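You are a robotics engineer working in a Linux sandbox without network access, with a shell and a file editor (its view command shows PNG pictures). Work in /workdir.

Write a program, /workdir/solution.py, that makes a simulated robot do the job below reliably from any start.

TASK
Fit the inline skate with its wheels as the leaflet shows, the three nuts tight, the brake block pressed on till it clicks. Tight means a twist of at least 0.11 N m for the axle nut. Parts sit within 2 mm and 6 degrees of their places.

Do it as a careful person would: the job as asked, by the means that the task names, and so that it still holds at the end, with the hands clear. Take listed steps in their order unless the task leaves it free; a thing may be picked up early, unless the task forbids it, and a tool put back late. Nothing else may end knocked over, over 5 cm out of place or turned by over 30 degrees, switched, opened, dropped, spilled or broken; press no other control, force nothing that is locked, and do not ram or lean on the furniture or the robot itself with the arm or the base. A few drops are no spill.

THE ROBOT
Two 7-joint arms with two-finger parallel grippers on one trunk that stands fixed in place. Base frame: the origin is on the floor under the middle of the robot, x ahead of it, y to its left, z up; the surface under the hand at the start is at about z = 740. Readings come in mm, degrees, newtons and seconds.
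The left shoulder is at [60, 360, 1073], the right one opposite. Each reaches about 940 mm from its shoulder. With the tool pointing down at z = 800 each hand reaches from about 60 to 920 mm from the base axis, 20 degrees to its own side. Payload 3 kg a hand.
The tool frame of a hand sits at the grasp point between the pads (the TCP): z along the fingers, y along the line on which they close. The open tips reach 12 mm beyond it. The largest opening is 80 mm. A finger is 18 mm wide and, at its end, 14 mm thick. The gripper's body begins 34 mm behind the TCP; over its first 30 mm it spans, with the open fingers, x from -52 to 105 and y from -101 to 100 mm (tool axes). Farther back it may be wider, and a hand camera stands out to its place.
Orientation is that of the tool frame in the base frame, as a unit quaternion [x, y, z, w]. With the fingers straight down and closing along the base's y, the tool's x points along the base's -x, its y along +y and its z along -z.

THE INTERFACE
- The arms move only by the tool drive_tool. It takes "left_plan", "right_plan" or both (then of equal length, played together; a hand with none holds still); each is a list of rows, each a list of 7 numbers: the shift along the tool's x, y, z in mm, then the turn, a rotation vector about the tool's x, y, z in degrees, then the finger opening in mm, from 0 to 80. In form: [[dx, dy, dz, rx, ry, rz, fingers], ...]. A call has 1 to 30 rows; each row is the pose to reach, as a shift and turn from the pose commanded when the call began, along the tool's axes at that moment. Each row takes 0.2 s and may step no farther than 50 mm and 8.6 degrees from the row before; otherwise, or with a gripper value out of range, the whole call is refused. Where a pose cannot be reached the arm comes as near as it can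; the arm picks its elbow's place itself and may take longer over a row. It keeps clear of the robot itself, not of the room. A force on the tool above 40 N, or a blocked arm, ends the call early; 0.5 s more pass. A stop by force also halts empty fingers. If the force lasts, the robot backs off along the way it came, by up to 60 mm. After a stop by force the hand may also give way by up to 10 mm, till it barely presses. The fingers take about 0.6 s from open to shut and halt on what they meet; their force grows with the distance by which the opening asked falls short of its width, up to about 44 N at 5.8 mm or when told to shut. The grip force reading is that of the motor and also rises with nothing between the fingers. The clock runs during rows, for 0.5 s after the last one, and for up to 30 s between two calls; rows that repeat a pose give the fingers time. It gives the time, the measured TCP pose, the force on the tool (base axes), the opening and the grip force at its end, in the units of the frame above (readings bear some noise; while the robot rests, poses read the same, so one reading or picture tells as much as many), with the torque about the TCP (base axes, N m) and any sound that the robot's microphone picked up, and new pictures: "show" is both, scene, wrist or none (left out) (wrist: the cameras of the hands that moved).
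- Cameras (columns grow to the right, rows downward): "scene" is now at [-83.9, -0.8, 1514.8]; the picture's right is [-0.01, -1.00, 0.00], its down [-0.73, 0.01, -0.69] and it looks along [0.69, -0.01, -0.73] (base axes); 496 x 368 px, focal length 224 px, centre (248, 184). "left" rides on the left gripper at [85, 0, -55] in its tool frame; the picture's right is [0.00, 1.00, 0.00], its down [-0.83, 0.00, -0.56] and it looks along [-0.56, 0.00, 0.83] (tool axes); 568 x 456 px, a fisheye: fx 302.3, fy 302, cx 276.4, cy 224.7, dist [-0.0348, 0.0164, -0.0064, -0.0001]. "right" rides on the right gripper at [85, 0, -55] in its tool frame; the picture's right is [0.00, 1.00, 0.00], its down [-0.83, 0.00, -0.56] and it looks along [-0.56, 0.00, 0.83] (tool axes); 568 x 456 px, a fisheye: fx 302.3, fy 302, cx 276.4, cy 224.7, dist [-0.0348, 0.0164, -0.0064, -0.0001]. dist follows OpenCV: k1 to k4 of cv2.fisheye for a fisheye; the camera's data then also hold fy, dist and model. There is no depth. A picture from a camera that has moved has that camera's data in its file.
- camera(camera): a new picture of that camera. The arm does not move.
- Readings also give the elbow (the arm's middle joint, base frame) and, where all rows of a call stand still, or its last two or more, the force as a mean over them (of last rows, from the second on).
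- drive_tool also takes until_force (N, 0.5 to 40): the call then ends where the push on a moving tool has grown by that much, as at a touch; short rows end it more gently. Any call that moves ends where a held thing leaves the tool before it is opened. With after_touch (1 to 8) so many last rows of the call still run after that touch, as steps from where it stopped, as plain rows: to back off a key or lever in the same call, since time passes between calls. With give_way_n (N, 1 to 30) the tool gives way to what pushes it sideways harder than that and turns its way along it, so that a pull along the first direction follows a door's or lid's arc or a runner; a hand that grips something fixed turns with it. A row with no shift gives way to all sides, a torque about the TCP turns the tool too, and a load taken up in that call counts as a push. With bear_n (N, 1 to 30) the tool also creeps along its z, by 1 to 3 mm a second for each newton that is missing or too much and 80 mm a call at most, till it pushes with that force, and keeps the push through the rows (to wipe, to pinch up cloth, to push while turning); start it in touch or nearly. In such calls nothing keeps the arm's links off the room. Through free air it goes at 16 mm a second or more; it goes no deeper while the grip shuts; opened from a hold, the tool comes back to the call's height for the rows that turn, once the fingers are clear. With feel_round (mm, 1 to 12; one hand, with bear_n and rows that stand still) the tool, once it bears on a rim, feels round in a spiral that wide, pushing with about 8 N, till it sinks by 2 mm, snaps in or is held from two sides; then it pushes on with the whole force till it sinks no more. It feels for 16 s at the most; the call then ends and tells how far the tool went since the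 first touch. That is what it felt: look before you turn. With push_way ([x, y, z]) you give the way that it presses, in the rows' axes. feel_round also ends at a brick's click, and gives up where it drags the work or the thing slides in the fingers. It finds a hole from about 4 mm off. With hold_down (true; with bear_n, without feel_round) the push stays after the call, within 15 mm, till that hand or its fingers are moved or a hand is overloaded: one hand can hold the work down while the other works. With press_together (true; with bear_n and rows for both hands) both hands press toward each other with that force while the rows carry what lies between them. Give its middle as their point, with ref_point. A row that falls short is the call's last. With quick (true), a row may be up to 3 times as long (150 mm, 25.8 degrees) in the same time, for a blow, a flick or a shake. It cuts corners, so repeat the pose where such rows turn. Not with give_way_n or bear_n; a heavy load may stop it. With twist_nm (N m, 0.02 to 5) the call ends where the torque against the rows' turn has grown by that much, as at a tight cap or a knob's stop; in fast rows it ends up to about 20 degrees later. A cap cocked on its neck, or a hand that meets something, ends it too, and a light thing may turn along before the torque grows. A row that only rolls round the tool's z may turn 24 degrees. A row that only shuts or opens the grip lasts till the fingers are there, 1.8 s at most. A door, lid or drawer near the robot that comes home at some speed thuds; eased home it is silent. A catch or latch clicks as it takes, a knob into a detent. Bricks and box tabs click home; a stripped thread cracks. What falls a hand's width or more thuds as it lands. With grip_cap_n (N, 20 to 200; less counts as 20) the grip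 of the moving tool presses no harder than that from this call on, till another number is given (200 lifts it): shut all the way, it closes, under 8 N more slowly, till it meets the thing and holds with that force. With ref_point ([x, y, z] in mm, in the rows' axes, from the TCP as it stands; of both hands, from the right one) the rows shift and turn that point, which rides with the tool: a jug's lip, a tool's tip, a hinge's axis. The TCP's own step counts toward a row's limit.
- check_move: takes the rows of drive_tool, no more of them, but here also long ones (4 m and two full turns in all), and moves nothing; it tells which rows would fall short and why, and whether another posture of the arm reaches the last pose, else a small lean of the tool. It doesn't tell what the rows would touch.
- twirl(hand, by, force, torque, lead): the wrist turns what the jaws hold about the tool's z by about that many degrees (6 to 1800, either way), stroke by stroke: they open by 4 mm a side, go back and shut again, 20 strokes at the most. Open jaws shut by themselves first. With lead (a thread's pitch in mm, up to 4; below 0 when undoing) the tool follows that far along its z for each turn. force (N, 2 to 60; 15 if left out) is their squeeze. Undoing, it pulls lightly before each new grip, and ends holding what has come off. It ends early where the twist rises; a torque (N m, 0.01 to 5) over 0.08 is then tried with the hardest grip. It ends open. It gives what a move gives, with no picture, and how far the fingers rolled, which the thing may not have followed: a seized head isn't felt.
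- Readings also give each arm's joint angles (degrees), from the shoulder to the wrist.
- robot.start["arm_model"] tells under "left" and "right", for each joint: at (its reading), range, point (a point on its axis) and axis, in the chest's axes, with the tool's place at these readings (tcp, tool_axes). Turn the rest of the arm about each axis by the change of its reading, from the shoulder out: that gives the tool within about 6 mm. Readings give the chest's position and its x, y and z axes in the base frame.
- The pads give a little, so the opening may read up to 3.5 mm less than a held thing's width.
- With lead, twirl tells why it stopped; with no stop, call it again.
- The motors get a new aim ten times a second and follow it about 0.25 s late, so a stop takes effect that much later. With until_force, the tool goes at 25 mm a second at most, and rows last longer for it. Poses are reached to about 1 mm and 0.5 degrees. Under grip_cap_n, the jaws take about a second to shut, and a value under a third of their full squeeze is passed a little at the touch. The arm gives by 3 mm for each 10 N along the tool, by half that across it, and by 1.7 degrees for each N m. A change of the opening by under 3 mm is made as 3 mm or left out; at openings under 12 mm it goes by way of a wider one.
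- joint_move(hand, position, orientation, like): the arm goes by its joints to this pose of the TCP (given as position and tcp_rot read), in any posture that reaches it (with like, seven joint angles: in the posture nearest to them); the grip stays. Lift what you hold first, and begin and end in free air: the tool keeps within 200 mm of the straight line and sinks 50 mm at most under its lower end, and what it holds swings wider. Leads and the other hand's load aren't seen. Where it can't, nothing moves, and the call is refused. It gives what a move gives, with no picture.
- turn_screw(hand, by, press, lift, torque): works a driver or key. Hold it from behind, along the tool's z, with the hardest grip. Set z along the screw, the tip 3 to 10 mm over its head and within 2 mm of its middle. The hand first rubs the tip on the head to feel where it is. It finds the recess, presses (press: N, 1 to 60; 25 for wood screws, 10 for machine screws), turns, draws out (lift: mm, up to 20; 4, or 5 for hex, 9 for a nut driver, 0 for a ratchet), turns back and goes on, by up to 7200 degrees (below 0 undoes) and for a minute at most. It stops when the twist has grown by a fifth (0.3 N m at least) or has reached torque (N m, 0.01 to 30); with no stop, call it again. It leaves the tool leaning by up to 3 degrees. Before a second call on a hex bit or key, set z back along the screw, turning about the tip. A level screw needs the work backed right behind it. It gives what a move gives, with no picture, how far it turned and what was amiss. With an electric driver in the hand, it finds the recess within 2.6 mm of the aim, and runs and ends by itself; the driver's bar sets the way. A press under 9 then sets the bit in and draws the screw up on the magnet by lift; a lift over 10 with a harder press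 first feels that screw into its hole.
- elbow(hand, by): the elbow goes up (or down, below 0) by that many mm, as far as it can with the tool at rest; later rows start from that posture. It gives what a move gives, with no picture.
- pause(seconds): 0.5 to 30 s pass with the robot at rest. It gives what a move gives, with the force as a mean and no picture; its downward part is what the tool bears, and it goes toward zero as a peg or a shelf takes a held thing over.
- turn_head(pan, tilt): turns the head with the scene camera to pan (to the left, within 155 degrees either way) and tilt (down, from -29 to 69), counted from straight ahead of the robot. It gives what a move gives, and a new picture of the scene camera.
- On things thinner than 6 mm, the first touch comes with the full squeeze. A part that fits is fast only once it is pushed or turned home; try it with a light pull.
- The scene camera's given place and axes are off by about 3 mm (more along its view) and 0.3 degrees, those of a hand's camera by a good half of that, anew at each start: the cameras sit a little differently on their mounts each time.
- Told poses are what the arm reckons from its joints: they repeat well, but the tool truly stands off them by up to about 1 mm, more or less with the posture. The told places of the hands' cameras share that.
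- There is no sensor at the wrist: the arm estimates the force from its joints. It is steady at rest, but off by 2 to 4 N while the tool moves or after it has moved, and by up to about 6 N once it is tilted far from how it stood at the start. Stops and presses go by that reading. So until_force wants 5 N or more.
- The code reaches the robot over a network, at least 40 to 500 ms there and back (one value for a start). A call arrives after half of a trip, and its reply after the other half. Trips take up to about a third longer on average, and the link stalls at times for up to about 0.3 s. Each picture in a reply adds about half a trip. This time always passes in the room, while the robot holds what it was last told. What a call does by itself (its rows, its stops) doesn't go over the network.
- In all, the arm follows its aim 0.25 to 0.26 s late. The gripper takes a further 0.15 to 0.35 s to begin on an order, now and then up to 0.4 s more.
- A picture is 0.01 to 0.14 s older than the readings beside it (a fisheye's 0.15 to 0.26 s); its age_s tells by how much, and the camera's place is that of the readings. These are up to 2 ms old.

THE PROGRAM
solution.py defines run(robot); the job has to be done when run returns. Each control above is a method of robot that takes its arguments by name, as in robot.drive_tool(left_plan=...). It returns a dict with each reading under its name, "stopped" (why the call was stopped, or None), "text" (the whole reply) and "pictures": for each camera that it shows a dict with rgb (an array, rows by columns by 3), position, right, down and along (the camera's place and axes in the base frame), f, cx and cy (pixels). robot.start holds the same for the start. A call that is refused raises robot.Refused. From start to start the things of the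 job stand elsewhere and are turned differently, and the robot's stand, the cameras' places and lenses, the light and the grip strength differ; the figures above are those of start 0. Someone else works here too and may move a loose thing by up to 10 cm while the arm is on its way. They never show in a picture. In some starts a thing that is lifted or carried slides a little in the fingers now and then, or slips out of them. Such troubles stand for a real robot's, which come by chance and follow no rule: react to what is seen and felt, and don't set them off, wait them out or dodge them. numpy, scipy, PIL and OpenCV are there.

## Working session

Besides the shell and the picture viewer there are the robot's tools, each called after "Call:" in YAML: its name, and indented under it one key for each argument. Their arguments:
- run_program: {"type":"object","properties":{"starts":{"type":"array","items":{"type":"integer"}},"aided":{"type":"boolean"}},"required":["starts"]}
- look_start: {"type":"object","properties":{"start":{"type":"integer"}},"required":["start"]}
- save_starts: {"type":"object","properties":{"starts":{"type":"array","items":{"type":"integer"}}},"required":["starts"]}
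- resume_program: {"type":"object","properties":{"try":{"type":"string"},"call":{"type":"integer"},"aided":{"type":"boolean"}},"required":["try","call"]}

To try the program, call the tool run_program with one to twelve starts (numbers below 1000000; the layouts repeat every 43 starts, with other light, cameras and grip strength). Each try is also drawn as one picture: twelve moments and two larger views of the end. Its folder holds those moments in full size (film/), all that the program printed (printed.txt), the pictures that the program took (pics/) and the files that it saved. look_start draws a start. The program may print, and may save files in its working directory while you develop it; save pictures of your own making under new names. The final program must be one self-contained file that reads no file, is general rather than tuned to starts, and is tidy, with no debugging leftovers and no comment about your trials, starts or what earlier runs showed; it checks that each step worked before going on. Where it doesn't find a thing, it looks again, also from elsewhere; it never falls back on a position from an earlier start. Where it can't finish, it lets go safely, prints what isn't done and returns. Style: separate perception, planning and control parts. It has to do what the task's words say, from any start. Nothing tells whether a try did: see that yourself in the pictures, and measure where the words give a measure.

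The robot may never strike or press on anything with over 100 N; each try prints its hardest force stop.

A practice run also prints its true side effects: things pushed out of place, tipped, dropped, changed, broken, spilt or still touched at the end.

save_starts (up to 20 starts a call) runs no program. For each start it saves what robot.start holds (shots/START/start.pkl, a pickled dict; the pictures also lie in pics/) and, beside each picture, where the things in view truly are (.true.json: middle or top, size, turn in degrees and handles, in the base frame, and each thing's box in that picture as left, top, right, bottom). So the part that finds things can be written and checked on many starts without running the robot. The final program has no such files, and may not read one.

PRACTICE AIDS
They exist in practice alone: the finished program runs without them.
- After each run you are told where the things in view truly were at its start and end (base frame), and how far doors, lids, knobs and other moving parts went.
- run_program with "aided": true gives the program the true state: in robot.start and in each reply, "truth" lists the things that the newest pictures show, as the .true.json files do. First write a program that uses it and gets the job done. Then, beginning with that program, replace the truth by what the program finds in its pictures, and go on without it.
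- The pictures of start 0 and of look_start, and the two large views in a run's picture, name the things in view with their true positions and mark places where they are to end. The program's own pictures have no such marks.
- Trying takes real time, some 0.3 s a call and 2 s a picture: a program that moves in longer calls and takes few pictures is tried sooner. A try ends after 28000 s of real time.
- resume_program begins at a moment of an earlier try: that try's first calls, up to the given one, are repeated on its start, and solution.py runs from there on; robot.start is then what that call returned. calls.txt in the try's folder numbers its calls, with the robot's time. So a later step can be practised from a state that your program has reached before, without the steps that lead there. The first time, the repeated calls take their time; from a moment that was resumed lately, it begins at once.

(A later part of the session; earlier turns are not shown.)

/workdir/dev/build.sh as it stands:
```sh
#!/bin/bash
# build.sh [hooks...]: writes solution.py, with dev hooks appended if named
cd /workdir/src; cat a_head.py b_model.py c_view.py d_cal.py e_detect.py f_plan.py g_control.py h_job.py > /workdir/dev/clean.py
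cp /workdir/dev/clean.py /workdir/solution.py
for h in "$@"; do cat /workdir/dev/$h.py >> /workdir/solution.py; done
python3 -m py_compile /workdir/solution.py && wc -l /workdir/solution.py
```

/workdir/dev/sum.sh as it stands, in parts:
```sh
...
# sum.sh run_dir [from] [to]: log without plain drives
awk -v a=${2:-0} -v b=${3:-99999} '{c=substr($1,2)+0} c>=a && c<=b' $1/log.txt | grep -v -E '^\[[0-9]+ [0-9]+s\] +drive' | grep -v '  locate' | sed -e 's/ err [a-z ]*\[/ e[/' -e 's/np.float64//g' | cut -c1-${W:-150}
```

```bash
cd /workdir; cat src/g_control.py; sed -n 1,250p src/h_job.py
```

```text
# ---------------------------------------------------------------------------------------------
# Control
# ---------------------------------------------------------------------------------------------

ROWS_PER_CALL = 30
TOUCH_FORCE, DRAG_FORCE, PROD_FORCE = 5.0, 9.0, 30.0
GIVE_WAY_FORCE, RESTING_FORCE, BLOCKED_FORCE = 3.0, 4.0, 12.0
ARM_GIVE = 18.0             # how far the arm yields under the force of a prod
STROKE, BACK_OFF = 220.0, 100.0     # how far one grip turns a nut on, and how far it is eased to feel it seat again
TWIRL_YAW = 50.0            # from here either wrist has room to turn clockwise
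ELBOW_SWING = 22.0          # beyond this the shoulder soon runs out of travel


class Interrupted(Exception):
    """A move was stopped by something in the way, or the hand lost what it held."""


class Arm:
    """One arm. It keeps the pose that it was last told, from which all rows are counted."""

    def __init__(self, robot, side):
        self.robot, self.side = robot, side
        self.mount, self.load, self.clicked = CAMERA_MOUNT, None, False
        self.read(robot.start)
        self.aim, self.opening = self.tool, WIDEST

    def read(self, reply):
        self.tool = Pose(np.array(reply[f'{self.side}_position'], float),
                         Rotation.from_quat(reply[f'{self.side}_tcp_rot']))
        self.width = reply[f'{self.side}_grip_width']
        self.force = np.linalg.norm(reply[f'{self.side}_ft_force'])
        self.elbow = np.array(reply[f'{self.side}_elbow'], float)
        self.clicked |= any(sound in str(reply.get('heard')) for sound in ('click', 'snap'))

    @property
    def height(self):
        return self.tool.position[2]

    @property
    def load_pose(self):
        return self.tool.compose(self.load.pose)

    def play(self, stages, **options):
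        """Runs through pairs of a pose and an opening. Tells whether it ended on an awaited touch."""
        for first in range(0, len(stages), ROWS_PER_CALL):
            part = stages[first:first + ROWS_PER_CALL]
            steps = [(self.aim.relative(pose), opening) for pose, opening in part]
            rows = [[*step.position.tolist(), *step.rotation.as_rotvec(degrees=True).tolist(), float(opening)]
                    for step, opening in steps]
            reply = self.robot.drive_tool(**{f'{self.side}_plan': rows}, **options)
            self.read(reply)
            self.aim, self.opening = part[-1]
            stopped = reply['stopped'] or ''
            touched = 'until_force' in options and 'the force on the tool' in stopped
            if touched and 'passed its limit' not in stopped:
                self.aim = min((pose for pose, _ in part), key=lambda pose: abs(pose.position[2] - self.height))
                self.aim = self.aim.raised_to(self.height)
            elif stopped or 'bear_n' in options:
                self.aim = self.tool
            if self.load and ('left the tool' in stopped or self.width < self.load.width - 6):
                lost, self.load = self.load, None
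                raise Interrupted(f'the {lost.kind.name} slipped out of the {self.side} hand')
            if touched:
                return True
            if stopped:
                raise Interrupted(f'the {self.side} arm was stopped: {stopped}')
        return False

    def move(self, *waypoints, opening=None, step=45.0):
        """Goes through some poses and comes to rest at the last."""
        poses = [self.aim]
        for waypoint in waypoints:
            if not np.allclose(waypoint.position, poses[-1].position) or waypoint.rotation is not poses[-1].rotation:
                poses += between(poses[-1], waypoint, step, 8.0)
        opening = self.opening if opening is None else opening
        self.play([(pose, opening) for pose in poses[1:] + poses[-1:]])
        if np.linalg.norm(self.aim.position - self.tool.position) > 1.8:
            if self.force > BLOCKED_FORCE:
                raise Interrupted(f'the {self.side} hand met something in its way')
            self.aim = self.tool

    def settle(self, goal, within=0.35):
        """Goes to a pose, then corrects its aim until the tool reads as standing there."""
        self.move(goal)
        for _ in range(4):
            if not self.tool.is_near(goal, 8.0, 5.0):
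                raise Interrupted(f'the {self.side} arm does not get to its place')
            miss = goal.position - self.tool.position
            twist = (goal.rotation * self.tool.rotation.inv()).as_rotvec(degrees=True)
            if np.hypot(*miss[:2]) < within and abs(miss[2]) < 1.0 and np.all(np.abs(twist) < within * vec(2, 2, 1.2)):
                return
            aim = nudged(self.aim, 0.8 * np.concatenate([miss, twist]))
            aside = nudged(aim, np.array([2.0, 2.0, 0.0, 0.0, 0.0, 1.2]))     # small steps are swallowed
            self.play([(pose, self.opening) for pose in (aside, aim, aim)])

    def raise_elbow(self):
        """Brings the elbow back up if it has wandered out to the side."""
        if elbow_swing(self.side, self.tool, self.elbow) > ELBOW_SWING:
            self.read(self.robot.elbow(hand=self.side, by=300))
            self.aim = self.tool

    def rise(self, by, step=45.0):
        """Goes straight up, until the tool reads as having got there."""
        height = self.height + by
        for _ in range(3):
            self.move(self.aim.raised_to(height), step=step)
            if self.height > height - 2:
                return

    def lower(self, slowly, then=0.0, axis=UP):
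        """Goes down along an axis, first slowly and then faster, until it touches something."""
        halfway, end = self.aim.shifted(-slowly * axis), self.aim.shifted(-(slowly + then) * axis)
        poses = between(self.aim, halfway, 2.0, 8.0) if slowly > 0 else []
        poses += between(halfway, end, 5.0, 8.0) if then > 0 else []
        return self.play([(pose, self.opening) for pose in poses + [end]], until_force=TOUCH_FORCE)

    def feel(self, depth):
        """Goes down until two touches agree. Tells whether it then rests on something."""
        lowest, last = self.height - depth, np.inf
        for _ in range(6):
            if self.height < lowest + 1 or not self.lower(self.height - lowest):
                break
            if abs(self.height - last) < 0.7:
                return True
            last = self.height
            self.rise(4.0)
        return False

    def prod(self, by, axis):
        """Pushes firmly down an axis, onto something that is expected to stop within so many mm."""
        stop, end = self.aim.shifted(-by * axis), self.aim.shifted(-(by + ARM_GIVE) * axis)
        poses = between(self.aim, stop, max(by / 10, 2.0), 8.0) + between(stop, end, 1.05, 8.0)
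        self.play([(pose, self.opening) for pose in poses + [end]], until_force=PROD_FORCE)

    def bear(self, force, done):
        """Pushes down, giving way sideways, until done or until the tool sinks no more, then eases off."""
        for _ in range(6):
            before = self.height
            self.play([(self.aim, self.opening)] * 8, bear_n=force, give_way_n=GIVE_WAY_FORCE)
            if done() or before - self.height < 0.5:
                break
        self.play([(self.aim, self.opening)] * 5, bear_n=RESTING_FORCE, give_way_n=GIVE_WAY_FORCE)

    def set_fingers(self, opening):
        self.play([(self.aim, opening)] * 2)

    def release(self, gap=5.0):
        load, self.load = self.load, None
        self.set_fingers(load.kind.width + gap)

    def look(self):
        picture = self.robot.camera(camera=self.side)['pictures'][self.side]
        return View(picture, self.tool, self.width, self.mount)

    def drag(self, shift):
        """Slides what lies under the fingertips along, bearing down on it."""
        poses = between(self.aim, self.aim.shifted(shift), 8.0, 8.0)
        self.play([(pose, self.opening) for pose in [self.aim] * 4 + poses + poses[-1:]],
                  bear_n=DRAG_FORCE, push_way=self.aim.rotation.inv().apply(-UP).tolist())

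    def stroke(self, opening, by=STROKE):
        """Takes a new grip on a nut and turns it clockwise by one stroke, following its thread."""
        here = self.aim
        start = Pose(here.position, turn('z', EASY_YAW[self.side] + by / 2 - heading_of(here.rotation)) * here.rotation)
        end = Pose(here.position - UP * THREAD_PITCH * by / 360, turn('z', -by) * start.rotation)
        self.play([(pose, opening) for pose in [here] + between(here, start, 5.0, 22.0) + [start]]
                  + [(pose, 0.0) for pose in [start, start] + between(start, end, 5.0, 22.0)])

    def twirl(self, by):
        """Turns a nut on clockwise. Tells whether it reached the tightening torque."""
        reply = self.robot.twirl(hand=self.side, by=by, force=15, torque=TIGHTENING_TORQUE, lead=THREAD_PITCH)
        self.read(reply)
        self.aim, self.opening = self.tool, self.width
        return 'torque asked for' in (reply['stopped'] or '')


# ---------------------------------------------------------------------------------------------
# The job
# ---------------------------------------------------------------------------------------------

KIT_LOOKOUTS = ((560, 220), (620, 80), (660, 300), (480, 380), (480, 20), (700, -100))
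HEAD_POSES = ((0, 42), (-12, 36), (12, 48))
SURVEY = ((40, 260, 168, -20), (130, 345, 168, -20), (230, 255, 150, 0), (230, 365, 150, 0))
WIDER_SURVEY = ((50, 80, 168, -20), (20, 400, 168, -20), (150, 190, 175, -10), (150, 440, 175, -10))
PART_VIEWS = ((45, 45, 55), (0, 0, 36), (20, -50, 55), (65, 0, 65))     # from the top of the part
POST_VIEWS = ((20, 38, 45), (20, -38, 45), (50, 0, 50), (-5, 0, 45))    # from the tip of the post
HOPS = [vec()] + [radius * turn('z', way).apply(vec(1.0)) for radius, ways in (
    (1.0, (0, 180, 90, 270)), (1.9, (0, 180, 45, 225, 135, 315, 90, 270)), (2.9, (0, 180))) for way in ways]
SAFE_HEIGHT = TABLE_HEIGHT + 125
POISE = 5.0                 # how far over a part the fingertips wait
SEATED, JAMMED = 1.2, 3.0   # how proud a part may feel if it is home, and if pushing moves it no more
MISSING = -3.2              # how far under its seat the fingertips get only where there is no part


class Unfinished(Exception):
    """The job cannot go on."""


class Job:
    def __init__(self, robot):
        self.robot = robot
        self.arms = {side: Arm(robot, side) for side in SIDES}
        self.site = None
        self.parked, self.unsure = set(), []
        self.to_fit = {kind: kind.count for kind in (BEARING, SPACER, WHEEL, PLATE, WASHER, NUT, BLOCK)}
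        self.to_do = [(step, axle) for step in (LOWER_BEARING, SPACER_STEP, WHEEL_STEP, UPPER_BEARING)
                      for axle in AXLE_TIPS]
        self.to_do += [(PLATE_STEP, 'middle axle')]
        self.to_do += [(step, axle) for step in (WASHER_STEP, NUT_STEP) for axle in AXLE_TIPS]
        self.to_do += [(BLOCK_STEP, 'brake stud')]

    def work(self):
        try:
            self.set_up()
        except (Interrupted, Unfinished) as trouble:
            self.recover(trouble)
            self.set_up()
        posts = {post.name: post for post in self.site.axles + [self.site.stud]}
        while self.to_do:
            step, name = self.to_do[0]
            self.fit(step, posts[name])
            self.to_do.pop(0)

    def wind_up(self):
        """Puts down what is still held, and takes both hands clear."""
        for arm in self.arms.values():
            try:
                if arm.load:
                    self.set_down(arm, 0.0, arm.side)
                self.park(arm)
            except (Interrupted, Unfinished) as trouble:
                print(f'The {arm.side} hand could not withdraw: {trouble}')

    # Getting about

    def follow_route(self, arm, goal, opening=None):
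        """Takes a hand to a pose; an empty one sets its opening once it has risen."""
        if self.site is None:
            arm.move(goal)
        else:
            points = hand_points(max(arm.opening, opening or 0.0), arm.load)
            first, *rest = plan_route(self.site, arm.aim, goal, points)
            if opening is not None and first.position[2] > arm.aim.position[2] + 1 and rest:
                arm.move(first)
            arm.move(first, *rest, opening=opening)

    def travel(self, arm, goal, opening=None):
        """Takes a hand to a pose, by way of its parking place if the arm's posture keeps it from there."""
        self.parked.discard(arm.side)
        for waypoint in plan_lane(self.site, arm.side, arm.aim, goal, arm.load) if arm.load else ():
            self.follow_route(arm, waypoint)
            arm.raise_elbow()
        self.follow_route(arm, goal, opening)
        if not arm.tool.is_near(goal, 15.0, 8.0):
            self.follow_route(arm, parking_of(arm.side))
            arm.raise_elbow()
            self.follow_route(arm, goal, opening)

    def park(self, arm):
        if arm.side not in self.parked:
            self.follow_route(arm, parking_of(arm.side), WIDEST)
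            arm.raise_elbow()
            self.parked.add(arm.side)

    def use(self, side):
        """The arm of a side, once the other one is out of its way."""
        for other in self.arms.values():
            if other.side != side:
                self.park(other)
        return self.arms[side]

    def view_from(self, arm, tool, opening=None):
        self.travel(arm, tool, opening)
        arm.raise_elbow()
        return arm.look()

    # Finding the kit and its parts

    def set_up(self):
        left = self.use('left')
        self.site = Site(self.look_for_kit(left))
        board = self.feel_surface(left, plan_free_spot(self.site))
        rings = [place for kind, place in PEGGED if kind is BEARING]
        self.site = Site(self.calibrate_arm(left, BEARING.shape, rings, self.site.kit.raised_to(board)))
        right = self.use('right')
        self.look_for_leaflet()
        self.calibrate_on_plate(right)
        self.survey(right, [self.survey_pose('right', spot) for spot in SURVEY], (WHEEL, NUT, BLOCK))
        for kind in (WHEEL, NUT, BLOCK):
            self.search(kind, right)

    def look_for_kit(self, arm):
        for x, y in KIT_LOOKOUTS:
            kit = find_kit(self.view_from(arm, Pose(vec(x, y, TABLE_HEIGHT + 210), facing_down(0, -25))))
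            if kit:
                return kit
        raise Unfinished('the board with the bearings is nowhere to be seen')

    def look_for_leaflet(self):
        """Narrows the room that is left for the leaflet down to where it stands."""
        for pan, tilt in HEAD_POSES:
            picture = self.robot.turn_head(pan=pan, tilt=tilt)['pictures']['scene']
            leaflet = find_leaflet(HeadView(picture), self.site.kit)
            if leaflet:
                self.site.leaflet, self.site.leaflet_play = leaflet, 10.0
                return

    def feel_surface(self, arm, spot):
        """The height of a surface, as an arm feels it near a pose that should put its fingertips on it."""
        self.travel(arm, spot.shifted(20 * UP), 20.0)
        touched = arm.feel(34.0)
        height = arm.height - TIP
        arm.rise(30.0)
        if not touched:
            raise Unfinished('a surface is not where it was seen')
        return height

    def calibrate_on_plate(self, arm):
        """Finds how an arm's camera sits, from the holes of the plate."""
        site, plate = self.site, None
        for _ in range(3):
            for thing in site.of_kind(PLATE):
                plate = self.examine(arm, thing, facing_down(site.kit.yaw), WIDEST, 8.0)
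            if plate:
                break
            self.search(PLATE, arm, site.kit.position)
            self.use(arm.side)
        else:
            raise Unfinished('the plate is nowhere to be seen')
        top = self.feel_surface(arm, Pose(plate.pose.to_world(UP * (TIP + PLATE.height / 2)), facing_down(site.kit.yaw)))
        pose = self.calibrate_arm(arm, Shape(((HOLE_RADIUS, 0),)), HOLES, plate.pose.raised_to(top - PLATE.height / 2))
        site.things[site.things.index(plate)] = Thing(PLATE, pose)

    def calibrate_arm(self, arm, shape, marks, frame):
        """Finds how an arm's camera sits, from a pattern at a known height. Returns the pattern's frame."""
        middle, views = at_height(frame.to_world(np.mean(marks, axis=0)), self.site.kit.position[2]), []
        for yaws, height in (((-55, 0, 55, 110), 72), ((80, 25, -30), 95)):
            for yaw in self.site.kit.yaw - SIDES[arm.side] * np.array(yaws):
                tool = Pose(middle + turn('z', yaw).apply(vec(25, 0, height)), facing_down(yaw))
                views.append(self.view_from(arm, plan_viewpoint(self.site, arm.side, tool, hand_points(WIDEST)), WIDEST))
            result = calibrate(views, shape, marks, frame)
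            if result:
                arm.mount = result[0]
                return result[1]
        raise Unfinished(f'the {arm.side} camera could not be calibrated')

    def survey_pose(self, side, spot):
        x, y, z, pitch = spot
        return Pose(self.site.kit.to_world(vec(x, SIDES[side] * y, z)), facing_down(self.site.kit.yaw, pitch))

    def survey(self, arm, tools, kinds):
        """Looks from some poses, and notes the parts of these kinds that are not known yet."""
        site = self.site
        views = [self.view_from(arm, plan_viewpoint(site, arm.side, tool, hand_points(WIDEST)), WIDEST) for tool in tools]
        for kind in kinds:
            site.things += detect(views, kind, site, self.to_fit[kind] - len(site.of_kind(kind)))

    def search(self, kind, arm, near=None):
        """Looks for missing parts: first near a place, then over both halves of the board."""
        rounds = []
        if near is not None:
            kit = self.site.kit
            tools = [Pose(at_height(near, kit.position[2]) + kit.rotation.apply(offset), facing_down(kit.yaw, -15))
                     for offset in ((-10, 0, 150), (50, 55, 150), (50, -55, 150))]
            rounds.append((max(SIDES, key=lambda side: (
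                min(0.0, *(reach_to_spare(side, tool) for tool in tools)), side == arm.side)), tools))
        for side in sorted(SIDES, key=lambda side: side != arm.side):
            rounds += [(side, [self.survey_pose(side, spot) for spot in spots]) for spots in (SURVEY, WIDER_SURVEY)]
        for side, tools in rounds:
            if len(self.site.of_kind(kind)) >= self.to_fit[kind]:
                return
            self.survey(self.use(side), tools, (kind,))

    def examine(self, arm, thing, rotation, opening, rise=2.5):
        """Looks closely at a thing, and corrects what is known of it. Returns it, or None if it is gone."""
        site, kind, views = self.site, thing.kind, []
        top = thing.pose.position + UP * kind.height / 2
        for tool in plan_views(site, arm.side, top, rotation, PART_VIEWS, hand_points(opening)):
            views.append(self.view_from(arm, tool, opening))
            if len(views) >= 2:
                fit = recognise(views[-3:], kind, thing.pose, 8.0, rise)
                if fit.support > CLEAR_SUPPORT or fit.support < 0.25:
                    break
        if fit.support < FAINT_SUPPORT:
            site.doubt(thing)
            return None
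        low = thing.pose.position[2] - fit.pose.position[2]
        if max(fit.pose.tilt, thing.pose.tilt) < LEVEL and abs(low) < 3:    # what it rests on tells its height, too
            fit = refine(views[-3:], kind.shape, fit.pose.shifted(low / 2 * UP), (2, 2, 0, 0, 0, 0))
        site.things.remove(thing)
        site.things.append(Thing(kind, fit.pose))
        return site.things[-1]

    # Handling parts

    def fetch(self, kind, fitter):
        """Gets a part upright into the fitter's hand, by way of the board where need be."""
        site, chosen = self.site, None
        site.doubts.clear()
        for _ in range(20):
            if not site.of_kind(kind):
                self.search(kind, self.arms[fitter])
            if not site.of_kind(kind):
                raise Unfinished(f'no {kind.name} is to be found within reach')
            options = [(plan_taking(site, thing, fitter), thing) for thing in site.of_kind(kind)]
            grasp, thing = min((option for option in options if option[0]),
                               key=lambda option: (option[1] is not chosen, option[0].cost), default=options[0])
            if grasp is None:
                site.doubt(thing)
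                self.search(kind, self.arms[fitter], thing.pose.position)
                continue
            arm = self.use(grasp.side)
            try:
                chosen = self.examine(arm, thing, grasp.viewing, grasp.opening)
                if chosen is None:
                    self.search(kind, arm, thing.pose.position)
                    continue
                grasp = plan_taking(site, chosen, fitter)
                if grasp is None or grasp.side != arm.side:
                    continue
                if grasp.drag is not None:
                    self.slide(arm, chosen, grasp)
                elif self.pick(arm, chosen, grasp):
                    if grasp.exact:
```

```bash
cd /workdir; sed -n 250,520p src/h_job.py; cat dev/trace.py dev/drop.py
```

```text
                    if grasp.exact:
                        return
                    chosen = self.set_down(arm, grasp.release, fitter)
            except Interrupted as trouble:
                self.recover(trouble, fitter)
                self.search(kind, arm, arm.tool.position)
        raise Unfinished(f'no {kind.name} could be picked up')

    def pick(self, arm, thing, grasp):
        """Takes a thing up. Tells whether the hand holds it."""
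        kind = thing.kind
        top = thing.pose.to_world(body_points(kind))[:, 2].max()
        approach = top + 8 - grasp.tool.to_world(finger_points(grasp.opening))[:, 2].min()
        hover = grasp.tool.shifted(approach * UP)
        self.site.failed_grasps.append(grasp.tool)
        self.travel(arm, hover, grasp.opening)
        arm.settle(hover)
        arm.lower(approach + (3.0 if grasp.from_floor else 0.0))
        if arm.height < grasp.tool.position[2] + 2.5:
            arm.set_fingers(0.0)
            if 0.78 * kind.width < arm.width < kind.width + 2:
                self.site.failed_grasps.pop()
                self.site.things.remove(thing)
                held = arm.tool.relative(thing.pose)
                held = held if kind.length else Pose(held.position * vec(1, 0, 1), held.rotation)
                arm.load = Load(kind, held, arm.width)
                arm.move(*(arm.aim.shifted(height * UP) for height in (6, 12, 20, 40)))
                self.check_load(arm, [arm.look()])
                return True
            arm.set_fingers(grasp.opening)
        arm.rise(approach + 15)
        return False

    def slide(self, arm, thing, grasp):
        """Slides a thing out of a tight spot under the fingertips, and looks where it has got to."""
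        self.travel(arm, grasp.tool.shifted(15 * UP), 0.0)
        arm.settle(grasp.tool.shifted(15 * UP), 0.7)
        if arm.lower(20.0) and arm.height < grasp.tool.position[2] + 6:
            self.site.things.remove(thing)
            arm.drag(grasp.drag)
        else:
            self.site.doubt(thing)
        arm.rise(30.0)
        self.search(thing.kind, arm, thing.pose.position + grasp.drag)

    @staticmethod
    def check_load(arm, views):
        """Corrects what is known of how the part sits in the hand."""
        load = arm.load
        views = [view.carried_to(arm.tool) for view in views]
        slack = 1.0 if load.kind.length else 0.0
        for reach, rise in ((2.5, slack), (10.0, 2.0)):
            fit = locate(views, load.kind.shape, arm.load_pose, reach, rise, slack, slack)
            if fit.support > FAINT_SUPPORT:
                arm.load = Load(load.kind, arm.tool.relative(fit.pose), arm.width)
                return

    def set_down(self, arm, pitch, fitter):
        """Puts the held part on a free place of the board. Returns it as a thing that lies there."""
        kind = arm.load.kind
        tool = plan_set_down(self.site, arm.side, arm.tool, arm.load, pitch, fitter)
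        if tool is None:
            raise Unfinished(f'there is no room to put the {kind.name} down')
        self.travel(arm, tool.shifted(8 * UP))
        arm.lower(14.0)
        pose = arm.load_pose
        arm.release(8.0)
        arm.rise(kind.height + 20)
        self.site.things.append(Thing(kind, come_to_rest(self.site, kind, pose)))
        return self.site.things[-1]

    def recover(self, trouble, fitter=None):
        """Gets the hands clear and empty after something went wrong."""
        print(f'Trying again, as {trouble}')
        for arm in self.arms.values():
            if arm.height < SAFE_HEIGHT:
                if arm.load is None and arm.opening < arm.width - 2:
                    arm.set_fingers(min(arm.width + 8, WIDEST))
                arm.rise(SAFE_HEIGHT - arm.height)
            if arm.load:
                self.set_down(arm, 0.0, fitter)

    # Fitting parts

    def fit(self, step, post):
        """Does one step of the leaflet on one post, and checks it."""
        fitter = choose_fitter(self.site, step.kind, post)
        arm, height = self.arms[fitter], None
        for _ in range(6):
            try:
                if height is None:
                    if step is not PLATE_STEP:
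                        self.sight_post(self.use(fitter), post)
                    self.fetch(step.kind, fitter)
                    height = self.thread(arm, step, post)
                if height is None:
                    self.set_down(arm, 0.0, fitter)
                    continue
                if step is NUT_STEP:
                    self.screw_down(arm, post, height)
                elif step.tight or height - step.seat > SEATED:
                    self.push_home(arm, step, post, height)
                break
            except Interrupted as trouble:
                let_go_at = None if arm.load else arm.tool.position
                self.recover(trouble, fitter)
                height = None if let_go_at is None else self.find_on_post(self.use(fitter), step, post)
                if height is None:
                    self.search(step.kind, arm, let_go_at)
        else:
            raise Unfinished(f'the {step.name} does not go onto the {post.name}')
        self.to_fit[step.kind] -= 1
        for each in self.site.axles if step is PLATE_STEP else [post]:
            each.done.append(step)

    def sight_post(self, arm, post):
        """Measures where a post stands now. Returns the views."""
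        views, points = [], hand_points(arm.opening, arm.load)
        tools = list(plan_views(self.site, arm.side, post.tip.position, facing_down(self.site.kit.yaw), POST_VIEWS, points))
        tools[:2] = sorted(tools[:2], key=lambda tool: apart(tool.position, arm.tool.position))
        for tool in tools:
            views.append(self.view_from(arm, tool))
            if len(views) >= 2 and measure_post(views, post, 4.0 * (len(views) - 1)) > 0.42:
                return views
        if measure_post(views, post, 25.0) > 0.3:
            return views
        raise Unfinished(f'the {post.name} is not to be seen')

    def line_up_plate(self, arm):
        """Measures all three axles from beside them. Returns where the plate goes and the tool's rotation."""
        site, rotation = self.site, arm.aim.rotation
        middle, toe, heel = site.axles
        towards = np.sign(site.kit.rotation.inv().apply(rotation.apply(vec(1.0)))[1])
        points = hand_points(0.0, arm.load)
        views = [self.view_from(arm, plan_viewpoint(site, arm.side, Pose(
            middle.tip.position + site.kit.rotation.apply(vec(-45, -towards * y, 45)), rotation), points))
            for y in (-5, 50, 105)]
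        for axle in site.axles:
            near = sorted(views, key=lambda view: apart(view.camera.position, axle.tip.position))
            if measure_post(near[:2], axle, 4.0) < 0.3:
                raise Unfinished(f'the {axle.name} is not to be seen')
        self.check_load(arm, views)
        line = heel.tip.position - toe.tip.position
        askew = (np.degrees(np.arctan2(-line[0], line[1])) - arm.aim.compose(arm.load.pose).yaw + 90) % 180 - 90
        centre = np.mean([axle.tip.position for axle in site.axles], axis=0)
        return Pose(centre, middle.tip.rotation), turn('z', askew) * arm.aim.rotation

    def thread(self, arm, step, post):
        """Puts the held part over a post and lets go. Returns its height there, or None if it is still held."""
        rotation, arm.clicked = facing_down(self.site.kit.yaw), False
        for hops in (HOPS[:1], HOPS):
            if step is PLATE_STEP:
                tip, rotation = self.line_up_plate(arm)
            elif hops is HOPS:
                self.check_load(arm, self.sight_post(arm, post))
                tip = post.tip
            else:
                tip = post.tip
                self.travel(arm, over_tip(arm.load, tip, rotation, 15.0))
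                if abs(arm.width - arm.load.width) > 0.35:
                    self.check_load(arm, [arm.look()])
            for hop in hops:
                if self.try_on(arm, step, tip.shifted(hop), rotation):
                    height = post.height_of(arm.load_pose.position)
                    arm.release()
                    return height
        return None

    @staticmethod
    def try_on(arm, step, tip, rotation):
        """Lowers the held part over a tip. Tells whether it went on; if not, it is lifted clear again."""
        half = step.kind.height / 2

        def sunk():
            return tip.position[2] - arm.load_pose.position[2] + half

        arm.settle(over_tip(arm.load, tip, rotation, 3.0))
        arm.lower(12.0, max(half - step.seat - 7.0, 0.0), tip.axis)
        if step.press and (sunk() > 1.5 or step is BLOCK_STEP) and sunk() < half - step.seat - 0.7:
            arm.bear(step.press, lambda: sunk() > half - step.seat - 0.7)
        if sunk() >= step.caught:
            return True
        arm.rise(sunk() + 3, step=4.0)
        return False

    def find_on_post(self, arm, step, post):
        """The height at which a part that was let fall sits on its post, or None if it does not."""
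        views = [self.view_from(arm, tool, 40.0) for tool in plan_views(
            self.site, arm.side, post.tip.position, facing_down(self.site.kit.yaw), POST_VIEWS[:3], hand_points(40.0))]
        highest = step.kind.height / 2 - 1
        guess = Pose(post.point_at((step.seat + highest) / 2), post.tip.rotation)
        fit = locate(views, step.kind.shape, guess, 1.5, (highest - step.seat) / 2, 3.0)
        return post.height_of(fit.pose.position) if fit.support > 0.45 else None

    def poise(self, arm, step, post, height, opening):
        """Brings the fingertips just over a part that sits at about this height on its post."""
        above = Pose(post.point_at(height + step.kind.height / 2 + TIP + POISE), facing_down(self.site.kit.yaw))
        clear = above.position[2]
        if apart(arm.tool.position, above.position) > 3:
            clear = max(clear, post.tip.position[2] + TIP + 2 * POISE)
        if arm.height < clear - 1:
            arm.rise(clear - arm.height)
        arm.move(above.raised_to(arm.aim.position[2]), above, opening=opening)
        arm.settle(above, 0.7)

    def push_home(self, arm, step, post, height):
        """Pushes a part down onto its seat with the fingertips."""
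        for attempt in range(4):
            self.poise(arm, step, post, height, step.prod)
            arm.prod(POISE + max(height - step.seat, 0.0), post.tip.axis)
            proud = post.proud(step, arm.height)
            sank, height = height - step.seat - proud, step.seat + proud
            arm.rise(POISE)
            if proud < MISSING and not arm.clicked:
                raise Interrupted(f'the {step.name} is not to be felt on the {post.name}')
            if arm.clicked if step is BLOCK_STEP else proud < (JAMMED if attempt and sank < 0.4 else SEATED):
                return
        if proud > JAMMED:
            raise Unfinished(f'the {step.name} on the {post.name} stands {proud:.1f} mm proud')

    def screw_down(self, arm, post, height):
        """Turns a nut down its thread until it is tight."""
        opening = NUT.width + 7
        around = Pose(post.point_at(height) + NUT.grip * UP, facing_down(self.site.kit.yaw))
        arm.move(around.raised_to(arm.aim.position[2]), opening=opening)
        arm.settle(around)
        free_turns = min((height - NUT_STEP.seat + 0.5) / THREAD_PITCH, THREAD_TURNS)
        for _ in range(int(free_turns * 360 / STROKE)):
            arm.stroke(opening)
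            if arm.width < NUT.width - 4:
                raise Interrupted(f'the nut is no longer on the {post.name}')
        for _ in range(6):
            arm.set_fingers(opening)
            arm.settle(Pose(at_height(around.position, arm.height), facing_down(TWIRL_YAW)))
            if arm.twirl(360):
                break
            arm.stroke(opening, -BACK_OFF)      # a nut that is seated already shows no rise in twist
        else:
            arm.stroke(opening)
            arm.set_fingers(opening)
            self.unsure.append(f'the nut on the {post.name} is turned down, but its twist could not be measured')
        self.poise(arm, NUT_STEP, post, NUT_STEP.seat + 2, 0.0)
        arm.feel(POISE + 6)
        proud = post.proud(NUT_STEP, arm.height)
        arm.rise(10.0)
        if proud > JAMMED:
            raise Unfinished(f'the nut on the {post.name} has jammed {proud:.1f} mm above its seat')


def run(robot):
    job = Job(robot)
    try:
        job.work()
    except (Unfinished, Interrupted, robot.Refused) as trouble:
        print(f'Stopped, as {trouble}.')
    job.wind_up()
    if job.to_do:
        print('Not done: ' + ', '.join(f'{step.name} on the {post}' for step, post in job.to_do) + '.')
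    else:
        print('The skate is fitted.')
    for doubt in job.unsure:
        print(f'Not sure: {doubt}.')


# ---- development hooks ----
import time as _time, pickle as _pickle, traceback as _tb, functools as _ft
np.set_printoptions(suppress=True, precision=2, linewidth=220)
_S = dict(call=0, t=0.0, views=[], truth=[], t0=_time.time(), job=None)
_LOG = open('log.txt', 'w')
STOP_AT = None
SKIP = None
RESUME = None
def log(*a):
    print(f"[{_S['call']} {_S['t']:.0f}s]", *a, file=_LOG, flush=True)
def _rel(p):
    j = _S['job']
    return (j.site.kit.to_local(p) if j and j.site else np.array(p)).round(1)
def _pp(p): return (p.position.tolist(), p.rotation.as_quat().tolist())
def _up(t): return Pose(np.array(t[0]), Rotation.from_quat(t[1]))
class _Proxy:
    def __init__(s, r): s._r = r; s.start = r.start; s.Refused = r.Refused
    def __getattr__(s, n):
        f = getattr(s._r, n)
        def g(**k):
            rep = f(**k); _S['call'] += 1; _S['t'] = rep.get('t', _S['t'])
            if rep.get('truth'): _S['truth'] = rep['truth']
            if n not in ('camera', 'turn_head'):
                side = k.get('hand') or ('left' if 'left_plan' in k else 'right')
                o = {a: b for a, b in k.items() if not a.endswith('_plan') and a != 'hand'}
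                R = Rotation.from_quat(rep[side + '_tcp_rot'])
                st = (rep['stopped'] or '').replace('the force on the tool changed by as much as was asked', 'TOUCH').replace("; the commanded pose now lies on the row's line, as far along as the tool got", '').replace('stopped in ', '')[:150]
                log('   ', n[:5], side[0], len(k.get(side + '_plan', [])), o or '', np.array(rep[side + '_position']), 'h%.1f' % heading_of(R), 't%.1f' % (180 - Pose(vec(), R).tilt),
                    'w', rep[side + '_grip_width'], 'F', np.array(rep[side + '_ft_force']).round(0), 'e%.0f' % elbow_swing(side, Pose(np.array(rep[side + '_position']), R), np.array(rep[side + '_elbow'])), st, rep.get('heard') or '')
            if n == 'twirl':
                if s._r.start.get('truth'):
                    tr = s._r.camera(camera=k['hand']).get('truth') or []; _S['call'] += 1
                    _S['views'].append((_S['call'],) + _S['views'][-1][1:])
                else: tr = []
                p = np.array(rep[k['hand'] + '_position'])
                log('  rolled', rep.get('fingers rolled'), rep.get('strokes'), [(t['centre'], t.get('yaw')) for t in tr if 'nut' in t['name'] and 'centre' in t and apart(t['centre'], p) < 10], rep.get('heard') or '')
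            return rep
        return g
def _wrap(owner, name, show):
    f = owner[name] if isinstance(owner, dict) else getattr(owner, name)
    static = not isinstance(owner, dict) and isinstance(owner.__dict__[name], staticmethod)
    def g(*a, **k):
        t = _time.process_time(); r = f(*a, **k); d = _time.process_time() - t
        try: m = show(r, *a, **k)
        except Exception as e: m = 'show failed %r' % e
        if m is not None: log(name, m, '(%.1fs cpu)' % d if d > 1 else '')
        return r
    if isinstance(owner, dict): owner[name] = g
    else: setattr(owner, name, staticmethod(g) if static else g)
def _err(p):
    c = [t for t in _S['truth'] if 'centre' in t]
    if not c: return ''
    t = min(c, key=lambda t: np.linalg.norm(np.array(t['centre']) - p))
    if np.linalg.norm(np.array(t['centre']) - p) > 15: return ''
    return 'err %s %s tilt %s' % (t['name'], (p - np.array(t['centre'])).round(1), t.get('tilt'))
def _fit(f): return '%s tilt %.1f sup %.2f n %d %s' % (_rel(f.pose.position), f.pose.tilt, f.support, f.runs, _err(f.pose.position))
def _look(r, arm):
    _S['views'].append((_S['call'], arm.side, _pp(r.tool), r.opening, _pp(arm.mount)))
    _pickle.dump(_S['views'], open('views.pkl', 'wb'))
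_wrap(Arm, 'look', _look)
_G = globals()
_wrap(_G, 'find_kit', lambda r, v: r and (r.position, r.yaw))
_wrap(_G, 'calibrate', lambda r, *a: r and ('mount', r[0].position - CAMERA_MOUNT.position, (r[0].rotation * CAMERA_MOUNT.rotation.inv()).as_rotvec(degrees=True), 'pattern', r[1].position, round(r[1].yaw, 2)) or 'FAILED')
_wrap(_G, 'recognise', lambda r, v, k, *a: '%s views %d %s' % (k.name, len(v), _fit(r)))
_wrap(_G, 'detect', lambda r, v, k, s, w: '%s wanted %d: %s' % (k.name, w, [(_rel(t.pose.position).tolist(), round(t.pose.tilt)) for t in r]))
_wrap(_G, 'measure_post', lambda r, v, p, reach: '%s views %d reach %.0f sup %.2f tip %s' % (p.name, len(v), reach, r, _rel(p.tip.position)))
_wrap(_G, 'plan_set_down', lambda r, *a: r and '%s h%.0f t%.0f' % (_rel(r.position), heading_of(r.rotation), 180 - r.tilt))
_wrap(Job, 'check_load', lambda r, arm, v: 'views %d load %s tilt %.1f yaw %.1f w %.1f %s' % (len(v), arm.load.pose.position, arm.load_pose.tilt, arm.load_pose.yaw, arm.load.width, _err(arm.load_pose.position)))
_wrap(Job, 'pick', lambda r, j, arm, th, g: '%s %s ok=%s h%.0f t%.0f open %.0f exact %s rel %.0f cost %.1f' % (th.kind.name, arm.side, r, heading_of(g.tool.rotation), 180 - g.tool.tilt, g.opening, g.exact, g.release, g.cost))
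_wrap(Job, 'try_on', lambda r, arm, step, tip, rot: '%s ok=%s height %.1f (seat %.1f)' % (step.name, r, arm.load_pose.position[2] - tip.position[2], step.seat))
_wrap(Post, 'proud', lambda r, p, step, h: '%s %.1f' % (step.name, r))
_wrap(Job, 'find_on_post', lambda r, *a: str(r))
_wrap(Job, 'feel_surface', lambda r, *a: '%.2f' % r)
_wrap(_G, 'find_leaflet', lambda r, *a: r and (_rel(r.position).tolist(), round(r.yaw, 1)) or 'FAILED')
_loc = locate
def locate(views, shape, guess, reach, *a, **k):
    f = _loc(views, shape, guess, reach, *a, **k)
    import sys
    if sys._getframe(1).f_code.co_name in ('check_load', 'find_on_post'): log('  locate reach', reach, _fit(f), 'moved', (f.pose.position - guess.position).round(1))
    return f
_STEPS = {s.name: s for s in (LOWER_BEARING, SPACER_STEP, WHEEL_STEP, UPPER_BEARING, PLATE_STEP, WASHER_STEP, NUT_STEP, BLOCK_STEP)}
_KINDS = {s.kind.name: s.kind for s in _STEPS.values()}
def _dump(j):
    s = j.site
    return dict(kit=_pp(s.kit), leaflet=(_pp(s.leaflet), s.leaflet_play), things=[(t.kind.name, _pp(t.pose)) for t in s.things], posts=[(_pp(p.tip), [d.name for d in p.done]) for p in s.axles + [s.stud]],
                arms={k: (_pp(a.mount), _pp(a.aim), a.opening) for k, a in j.arms.items()}, parked=list(j.parked), to_fit={k.name: n for k, n in j.to_fit.items()},
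                to_do=[(st.name, p) for st, p in j.to_do], call=_S['call'])
def _restore(j, d):
    s = j.site = Site(_up(d['kit'])); s.things = [Thing(_KINDS[k], _up(p)) for k, p in d['things']]
    for p, (tip, done) in zip(s.axles + [s.stud], d['posts']): p.tip, p.done = _up(tip), [_STEPS[n] for n in done]
    for k, (m, aim, o) in d['arms'].items(): a = j.arms[k]; a.mount, a.aim, a.opening = _up(m), _up(aim), o
    if 'leaflet' in d: s.leaflet, s.leaflet_play = _up(d['leaflet'][0]), d['leaflet'][1]
    j.parked = set(d['parked']); j.to_fit = {_KINDS[k]: n for k, n in d['to_fit'].items()}; j.to_do = [(_STEPS[n], p) for n, p in d['to_do']]
    _S['call'] = d['call']
_set_up, _fitstep = Job.set_up, Job.fit
def _set_up2(j):
    _S['job'] = j
    if RESUME: _restore(j, RESUME)
    else: _set_up(j)
    if SKIP: j.to_do = [x for x in j.to_do if not SKIP(*x)]
def _fit2(j, step, post):
    _S.setdefault('states', []).append(_dump(j)); _pickle.dump(_S['states'], open('states.pkl', 'wb'))
    log('=====', step.name, post.name, 'real %.0f min' % ((_time.time() - _S['t0']) / 60))
    if STOP_AT and STOP_AT(step, post): raise Unfinished('the development stop was reached')
    _fitstep(j, step, post)
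Job.set_up, Job.fit = _set_up2, _fit2
_run, _print = run, print
def run(robot):
    def p(*a, **k):
        _print(*[str(x)[:160] for x in a], **k)
        if 'file' not in k: log('PRINT', *a)
    _G['print'] = p
    try: _run(_Proxy(robot))
    except Exception:
        _print('CRASH', _tb.format_exc()[-120:]); log(_tb.format_exc())
    _print('calls', _S['call'], 'robot time', _S['t'], 'real min %.1f' % ((_time.time() - _S['t0']) / 60))

_rng = None
_pick0, _choose0 = Job.pick, choose_fitter
def _pick(j, arm, thing, grasp):
    global _rng
    ok = _pick0(j, arm, thing, grasp)
    if ok and thing.kind is PLATE and _rng is None:
        _rng = np.random.default_rng(int(abs(sum(j.robot.start['right_position'])) * 10))
        place = j.site.kit.to_world(vec(_rng.uniform(15, 50), _rng.uniform(-35, 35), _rng.uniform(95, 120)))
        arm.move(arm.aim.raised_to(place[2]), Pose(place - arm.aim.rotation.apply(arm.load.pose.position), arm.aim.rotation))
        log('DROP at', _rel(arm.load_pose.position))
        arm.load = None; arm.set_fingers(45.0)
        raise Interrupted('the test let the plate fall')
    return ok
Job.pick = _pick
def choose_fitter(site, kind, post):
    if kind is NUT and reach_to_spare('left', Pose(post.point_at(10.0), facing_down())) > EXACT_REACH: return 'left'
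    return _choose0(site, kind, post)
_wrap(Job, 'slide', lambda r, j, arm, th, g: '%s from %s tilt %.0f by %s h%.0f t%.0f' % (th.kind.name, _rel(th.pose.position), th.pose.tilt, g.drag, heading_of(g.tool.rotation), 180 - g.tool.tilt))
```

```bash
cd /workdir; dev/build.sh; ls runs/037_start107; tail -5 runs/037_start107/log.txt | cut -c1-250; cat runs/037_start107/printed.txt | tail; tail -4 runs/037_start107/calls.txt | cut -c1-200; echo; grep -n 'row 4' runs/037_start116/log.txt | cut -c1-260 | head
```

```text
1788 /workdir/solution.py
calls.txt
film
film.png
log.txt
pics
printed.txt
solution.py
views.pkl
[16 28s] calibrate ('mount', array([ 1.47, -0.08, -3.61]), array([ 0.05, -0.07,  0.01]), 'pattern', array([644.79, -89.31, 752.19]), -0.03) (1.5s cpu)
[17 34s]     drive l 16  [ 429.5  480.1 1000. ] h0.0 t0.3 w 80.0 F [ 2.  1. -0.] e3  
[18 35s] find_leaflet ([345.1, 25.7, -12.0], -2.7) 
[19 39s]     drive r 13  [ 688.5 -133.7  820.8] h-0.0 t0.1 w 80.0 F [ 1. -1. -0.] e3  
[21 41s]     drive r 4  [643.9 -89.1 802.1] h-0.0 t0.0 w 80.0 F [1. 0. 0.] e3  
19 39.0 s drive_tool
20 39.4 s camera
21 41.4 s drive_tool
22 41.7 s camera

23:[26 54s]     drive r 10 {'until_force': 5.0} [ 593.4 -140.2  778.3] h0.1 t0.0 w 20.1 F [-1.  0.  1.] e3 row 4 (right hand): TOUCH 
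263:[248 416s]     drive l 4  [658.8 -56.2 793.4] h-0.3 t32.0 w 26.7 F [-1.  0. -4.] e8 row 4 (left hand): the force on the tool passed its limit at 74 N (the readings are from after the stop); the commanded pose is now the measured one 
264:[248 416s] PRINT Trying again, as the left arm was stopped: stopped in row 4 (left hand): the force on the tool passed its limit at 74 N (the readings are from after the stop); 
1024:[982 1588s]     drive r 9 {'until_force': 5.0} [ 696.3 -146.2  849.3] h-0.5 t0.0 w 20.8 F [ 0. -0.  1.] e4 row 4 (right hand): TOUCH 
1046:[1000 1610s]     drive r 9 {'until_force': 5.0} [ 696.5 -147.3  849. ] h-0.0 t0.1 w 20.8 F [0. 1. 1.] e4 row 4 (right hand): TOUCH 
1095:[1045 1760s]     drive r 6 {'until_force': 5.0} [ 700.1 -146.2  849.8] h-0.3 t0.1 w 0.0 F [-0.  0.  0.] e2 row 4 (right hand): TOUCH 
```

```bash
cd /workdir; for s in 113 115 222 229 261; do echo "== $s"; n=$(grep -n '===== plate' runs/037_start$s/log.txt | cut -d: -f1); tail -n +$n runs/037_start$s/log.txt | grep -v -E '^\[[0-9]+ [0-9]+s\] +(drive|elbow)' | grep -v '  locate' | grep -v recognise | sed -e 's/ err [a-z ]*\[/ e[/' -e 's/np.float64//g' | cut -c1-150 | head -32; done
```

```text
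== 113
[380 867s] ===== plate middle axle real 25 min
[392 898s] check_load views 1 load [25.58 -0.01  9.8 ] tilt 0.3 yaw 0.2 w 30.8 e[-0.4  0.4 -0.1] tilt 0 
[392 898s] pick plate right ok=True h90 t7 open 46 exact True rel 0 cost 9.1 
[393 900s] DROP at [ 46.4  -5.9 118.3]
[394 902s] PRINT Trying again, as the test let the plate fall
[400 912s] detect plate wanted 1: [([46.1, -7.2, 2.0], 0)] (4.4s cpu)
[406 930s] detect plate wanted 1: [([46.0, -7.3, 2.0], 0)] (4.2s cpu)
[412 949s] detect plate wanted 1: [] (6.7s cpu)
[420 970s] detect plate wanted 1: [([46.3, -83.9, 2.0], 0)] (4.1s cpu)
[426 988s] detect plate wanted 1: [] (6.0s cpu)
[434 1007s] detect plate wanted 1: [] (5.4s cpu)
[442 1029s] detect plate wanted 1: [] (7.0s cpu)
[451 1053s] detect plate wanted 1: [] (5.4s cpu)
[459 1076s] detect plate wanted 1: [([46.7, -27.3, 2.0], 0)] (6.0s cpu)
[466 1102s] detect plate wanted 1: [] (6.6s cpu)
[474 1122s] detect plate wanted 1: [([45.5, -80.7, 2.0], 0)] (4.0s cpu)
[491 1173s] detect plate wanted 1: [] (5.8s cpu)
[499 1191s] detect plate wanted 1: [] (5.4s cpu)
[507 1211s] detect plate wanted 1: [([46.0, 11.8, 2.0], 0)] (5.5s cpu)
[513 1229s] detect plate wanted 1: [] (6.5s cpu)
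[521 1248s] detect plate wanted 1: [] (5.2s cpu)
[529 1267s] detect plate wanted 1: [] (5.7s cpu)
[538 1287s] detect plate wanted 1: [] (4.2s cpu)
[546 1305s] detect plate wanted 1: [] (5.4s cpu)
[555 1325s] detect plate wanted 1: [] (5.3s cpu)
[563 1347s] detect plate wanted 1: [] (6.3s cpu)
[572 1370s] detect plate wanted 1: [] (4.1s cpu)
[580 1389s] detect plate wanted 1: [] (5.6s cpu)
[580 1389s] PRINT Stopped, as no plate is to be found within reach.
[581 1402s] PRINT Not done: plate on the middle axle, washer on the middle axle, washer on the toe axle, washer on the heel axle, nut on the middle ax
== 115
[552 906s] ===== plate middle axle real 25 min
[564 928s] check_load views 1 load [24.92  0.05  9.85] tilt 0.1 yaw 0.1 w 31.1 e[-0.1  1.5  0.2] tilt 0 
[564 928s] pick plate right ok=True h90 t7 open 46 exact True rel 0 cost 9.9 
[565 929s] DROP at [32.1 15.1 98. ]
[566 931s] PRINT Trying again, as the test let the plate fall
[574 942s] detect plate wanted 1: [([33.9, 15.0, 7.2], 18)] (4.2s cpu)
[591 977s] detect plate wanted 1: [([39.1, 150.3, 2.0], 0)] (4.4s cpu)
[591 977s] slide plate from [33.9 15.7  6.4] tilt 19 by [  0.07 140.     0.  ] h-0 t18 (4.6s cpu)
[602 998s] check_load views 1 load [-24.6    0.02   9.51] tilt 0.2 yaw 5.5 w 31.1 e[0.2 0.  0.3] tilt 0 
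[602 998s] pick plate left ok=True h-84 t0 open 46 exact False rel 0 cost 25.1 
[602 998s] plan_set_down [ -49.6 -170.    12. ] h-0 t0 
[619 1030s] detect plate wanted 1: [] (7.1s cpu)
[627 1043s] detect plate wanted 1: [] (6.3s cpu)
[635 1059s] detect plate wanted 1: [] (6.3s cpu)
[644 1076s] detect plate wanted 1: [] (5.4s cpu)
[652 1092s] detect plate wanted 1: [] (5.7s cpu)
[661 1108s] detect plate wanted 1: [] (5.8s cpu)
[669 1124s] detect plate wanted 1: [] (6.3s cpu)
[678 1141s] detect plate wanted 1: [] (6.6s cpu)
[686 1157s] detect plate wanted 1: [] (5.6s cpu)
[686 1157s] PRINT Stopped, as no plate is to be found within reach.
[687 1166s] PRINT Not done: plate on the middle axle, washer on the middle axle, washer on the toe axle, washer on the heel axle, nut on the middle ax
== 222
[514 872s] ===== plate middle axle real 23 min
[528 898s] check_load views 1 load [24.5  -0.06  9.26] tilt 0.2 yaw 0.1 w 31.1 e[ 0.2  0.5 -0.3] tilt 0 
[528 898s] pick plate right ok=True h90 t7 open 46 exact True rel 0 cost 10.7 
[529 899s] DROP at [ 33.4   5.8 105. ]
[530 901s] PRINT Trying again, as the test let the plate fall
[536 908s] detect plate wanted 1: [([33.4, 5.1, 7.3], 18)] (4.4s cpu)
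[556 954s] detect plate wanted 1: [([37.5, 137.0, 3.7], 6)] (4.0s cpu)
[556 954s] slide plate from [33.3  5.7  7.5] tilt 20 by [ -0.03 140.     0.  ] h0 t18 (4.2s cpu)
[568 977s] check_load views 1 load [-24.39  -0.03   9.66] tilt 0.3 yaw 3.9 w 31.1 e[ 0.2 -0.   0.3] tilt 0 
[568 977s] pick plate left ok=True h-86 t0 open 46 exact False rel 0 cost 26.4 
[568 977s] plan_set_down [ -49.4 -170.    12. ] h0 t0 
[585 1013s] check_load views 1 load [-23.51  -0.09   9.09] tilt 0.4 yaw 89.7 w 31.1 e[-1.9  0.1  1.2] tilt 0 
[585 1013s] pick plate right ok=True h-0 t0 open 46 exact True rel 0 cost 0.1 
[593 1022s] measure_post middle axle views 2 reach 4 sup 0.29 tip [101.1  -9.8  82.6] 
[593 1022s] PRINT Stopped, as the middle axle is not to be seen.
[593 1022s] plan_set_down [ 131.5 -249.9   12. ] h0 t0 
[600 1037s] PRINT Not done: plate on the middle axle, washer on the middle axle, washer on the toe axle, washer on the heel axle, nut on the middle ax
== 229
[401 896s] ===== plate middle axle real 26 min
[413 925s] check_load views 1 load [24.73  0.1   9.68] tilt 0.2 yaw -0.2 w 31.2 e[-0.8  0.5  0.9] tilt 0 
[413 925s] pick plate right ok=True h90 t7 open 46 exact True rel 0 cost 9.1 
[414 927s] DROP at [ 20.1  -2.6 120.6]
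[415 929s] PRINT Trying again, as the test let the plate fall
[421 938s] detect plate wanted 1: [([39.4, -3.2, 2.0], 0)] (4.8s cpu)
[441 998s] detect plate wanted 1: [([37.1, 120.2, 2.0], 0)] (4.5s cpu)
[441 998s] slide plate from [39.  -3.1  2.1] tilt 0 by [ -0.47 140.     0.  ] h0 t18 (4.7s cpu)
[458 1036s] detect plate wanted 1: [([37.0, 120.5, 2.0], 0)] (4.5s cpu)
[458 1036s] slide plate from [ 37.4 120.2   2.3] tilt 0 by [-0.07 20.    0.  ] h0 t0 (4.8s cpu)
[475 1079s] detect plate wanted 1: [([36.2, 137.7, 2.0], 0)] (4.4s cpu)
[475 1079s] slide plate from [ 37.2 121.    2. ] tilt 0 by [-0.07 20.    0.  ] h0 t0 (4.6s cpu)
[487 1109s] check_load views 1 load [24.79 -0.27 10.16] tilt 0.2 yaw 0.3 w 31.2 e[-0.3  0.4  0.1] tilt 0 
[487 1109s] pick plate right ok=True h90 t0 open 46 exact True rel 0 cost 6.7 
[495 1120s] measure_post middle axle views 2 reach 4 sup 0.64 tip [101.9  -9.6  81.5] 
[495 1120s] measure_post toe axle views 2 reach 4 sup 0.73 tip [101.3 -89.6  81.7] 
[495 1120s] measure_post heel axle views 2 reach 4 sup 0.60 tip [101.7  70.4  81.7] 
[495 1120s] check_load views 3 load [24.85 -0.23 10.22] tilt 0.5 yaw 0.2 w 31.2 e[0.  0.3 3.4] tilt 5 
[502 1132s] try_on plate ok=False height 5.2 (seat -16.5) 
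[508 1138s] measure_post middle axle views 2 reach 4 sup 0.16 tip [101.9  -9.6  81.5] 
[508 1138s] PRINT Stopped, as the middle axle is not to be seen.
[508 1138s] plan_set_down [  -3.6 -157.4   12.4] h30 t0 (1.1s cpu)
[515 1156s] PRINT Not done: plate on the middle axle, washer on the middle axle, washer on the toe axle, washer on the heel axle, nut on the middle ax
== 261
[459 805s] ===== plate middle axle real 22 min
[472 830s] check_load views 1 load [25.68  0.05  8.92] tilt 0.2 yaw 0.2 w 31.0 e[ 0.2 -0.   0.2] tilt 0 
[472 830s] pick plate right ok=True h90 t7 open 46 exact True rel 0 cost 9.5 
[473 831s] DROP at [ 30.4  31.7 103. ]
[474 833s] PRINT Trying again, as the test let the plate fall
[481 842s] detect plate wanted 1: [([35.9, 33.3, 6.8], 17)] (4.5s cpu)
[499 883s] detect plate wanted 1: [([39.1, 109.7, 2.0], 0)] (4.4s cpu)
[499 883s] slide plate from [35.5 32.8  7.3] tilt 20 by [  0.24 100.     0.  ] h-0 t18 (4.6s cpu)
[516 913s] detect plate wanted 1: [([44.9, 144.1, 2.0], 0)] (6.5s cpu)
[516 913s] slide plate from [ 39.5 110.1   2.1] tilt 0 by [10.45 38.61  0.  ] h-0 t0 (6.8s cpu)
[532 949s] check_load views 1 load [-24.54   0.09  10.03] tilt 0.3 yaw 6.5 w 31.0 e[ 0.2 -0.1  0.9] tilt 0 
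[532 949s] pick plate left ok=True h-84 t0 open 46 exact False rel 0 cost 25.1 
[532 949s] plan_set_down [ -49.5 -170.1   12.5] h-0 t0 
[550 987s] check_load views 1 load [-25.08   0.07   9.85] tilt 0.3 yaw 90.3 w 31.0 e[0.  0.2 0.2] tilt 0 
[550 987s] pick plate right ok=True h0 t0 open 46 exact True rel 0 cost 0.1 
[558 997s] measure_post middle axle views 2 reach 4 sup 0.28 tip [102.2  -9.5  82.1] 
[558 997s] PRINT Stopped, as the middle axle is not to be seen.
[558 997s] plan_set_down [ -50.1 -170.1   12. ] h-0 t0 
[565 1012s] PRINT Not done: plate on the middle axle, washer on the middle axle, washer on the toe axle, washer on the heel axle, nut on the middle ax
```

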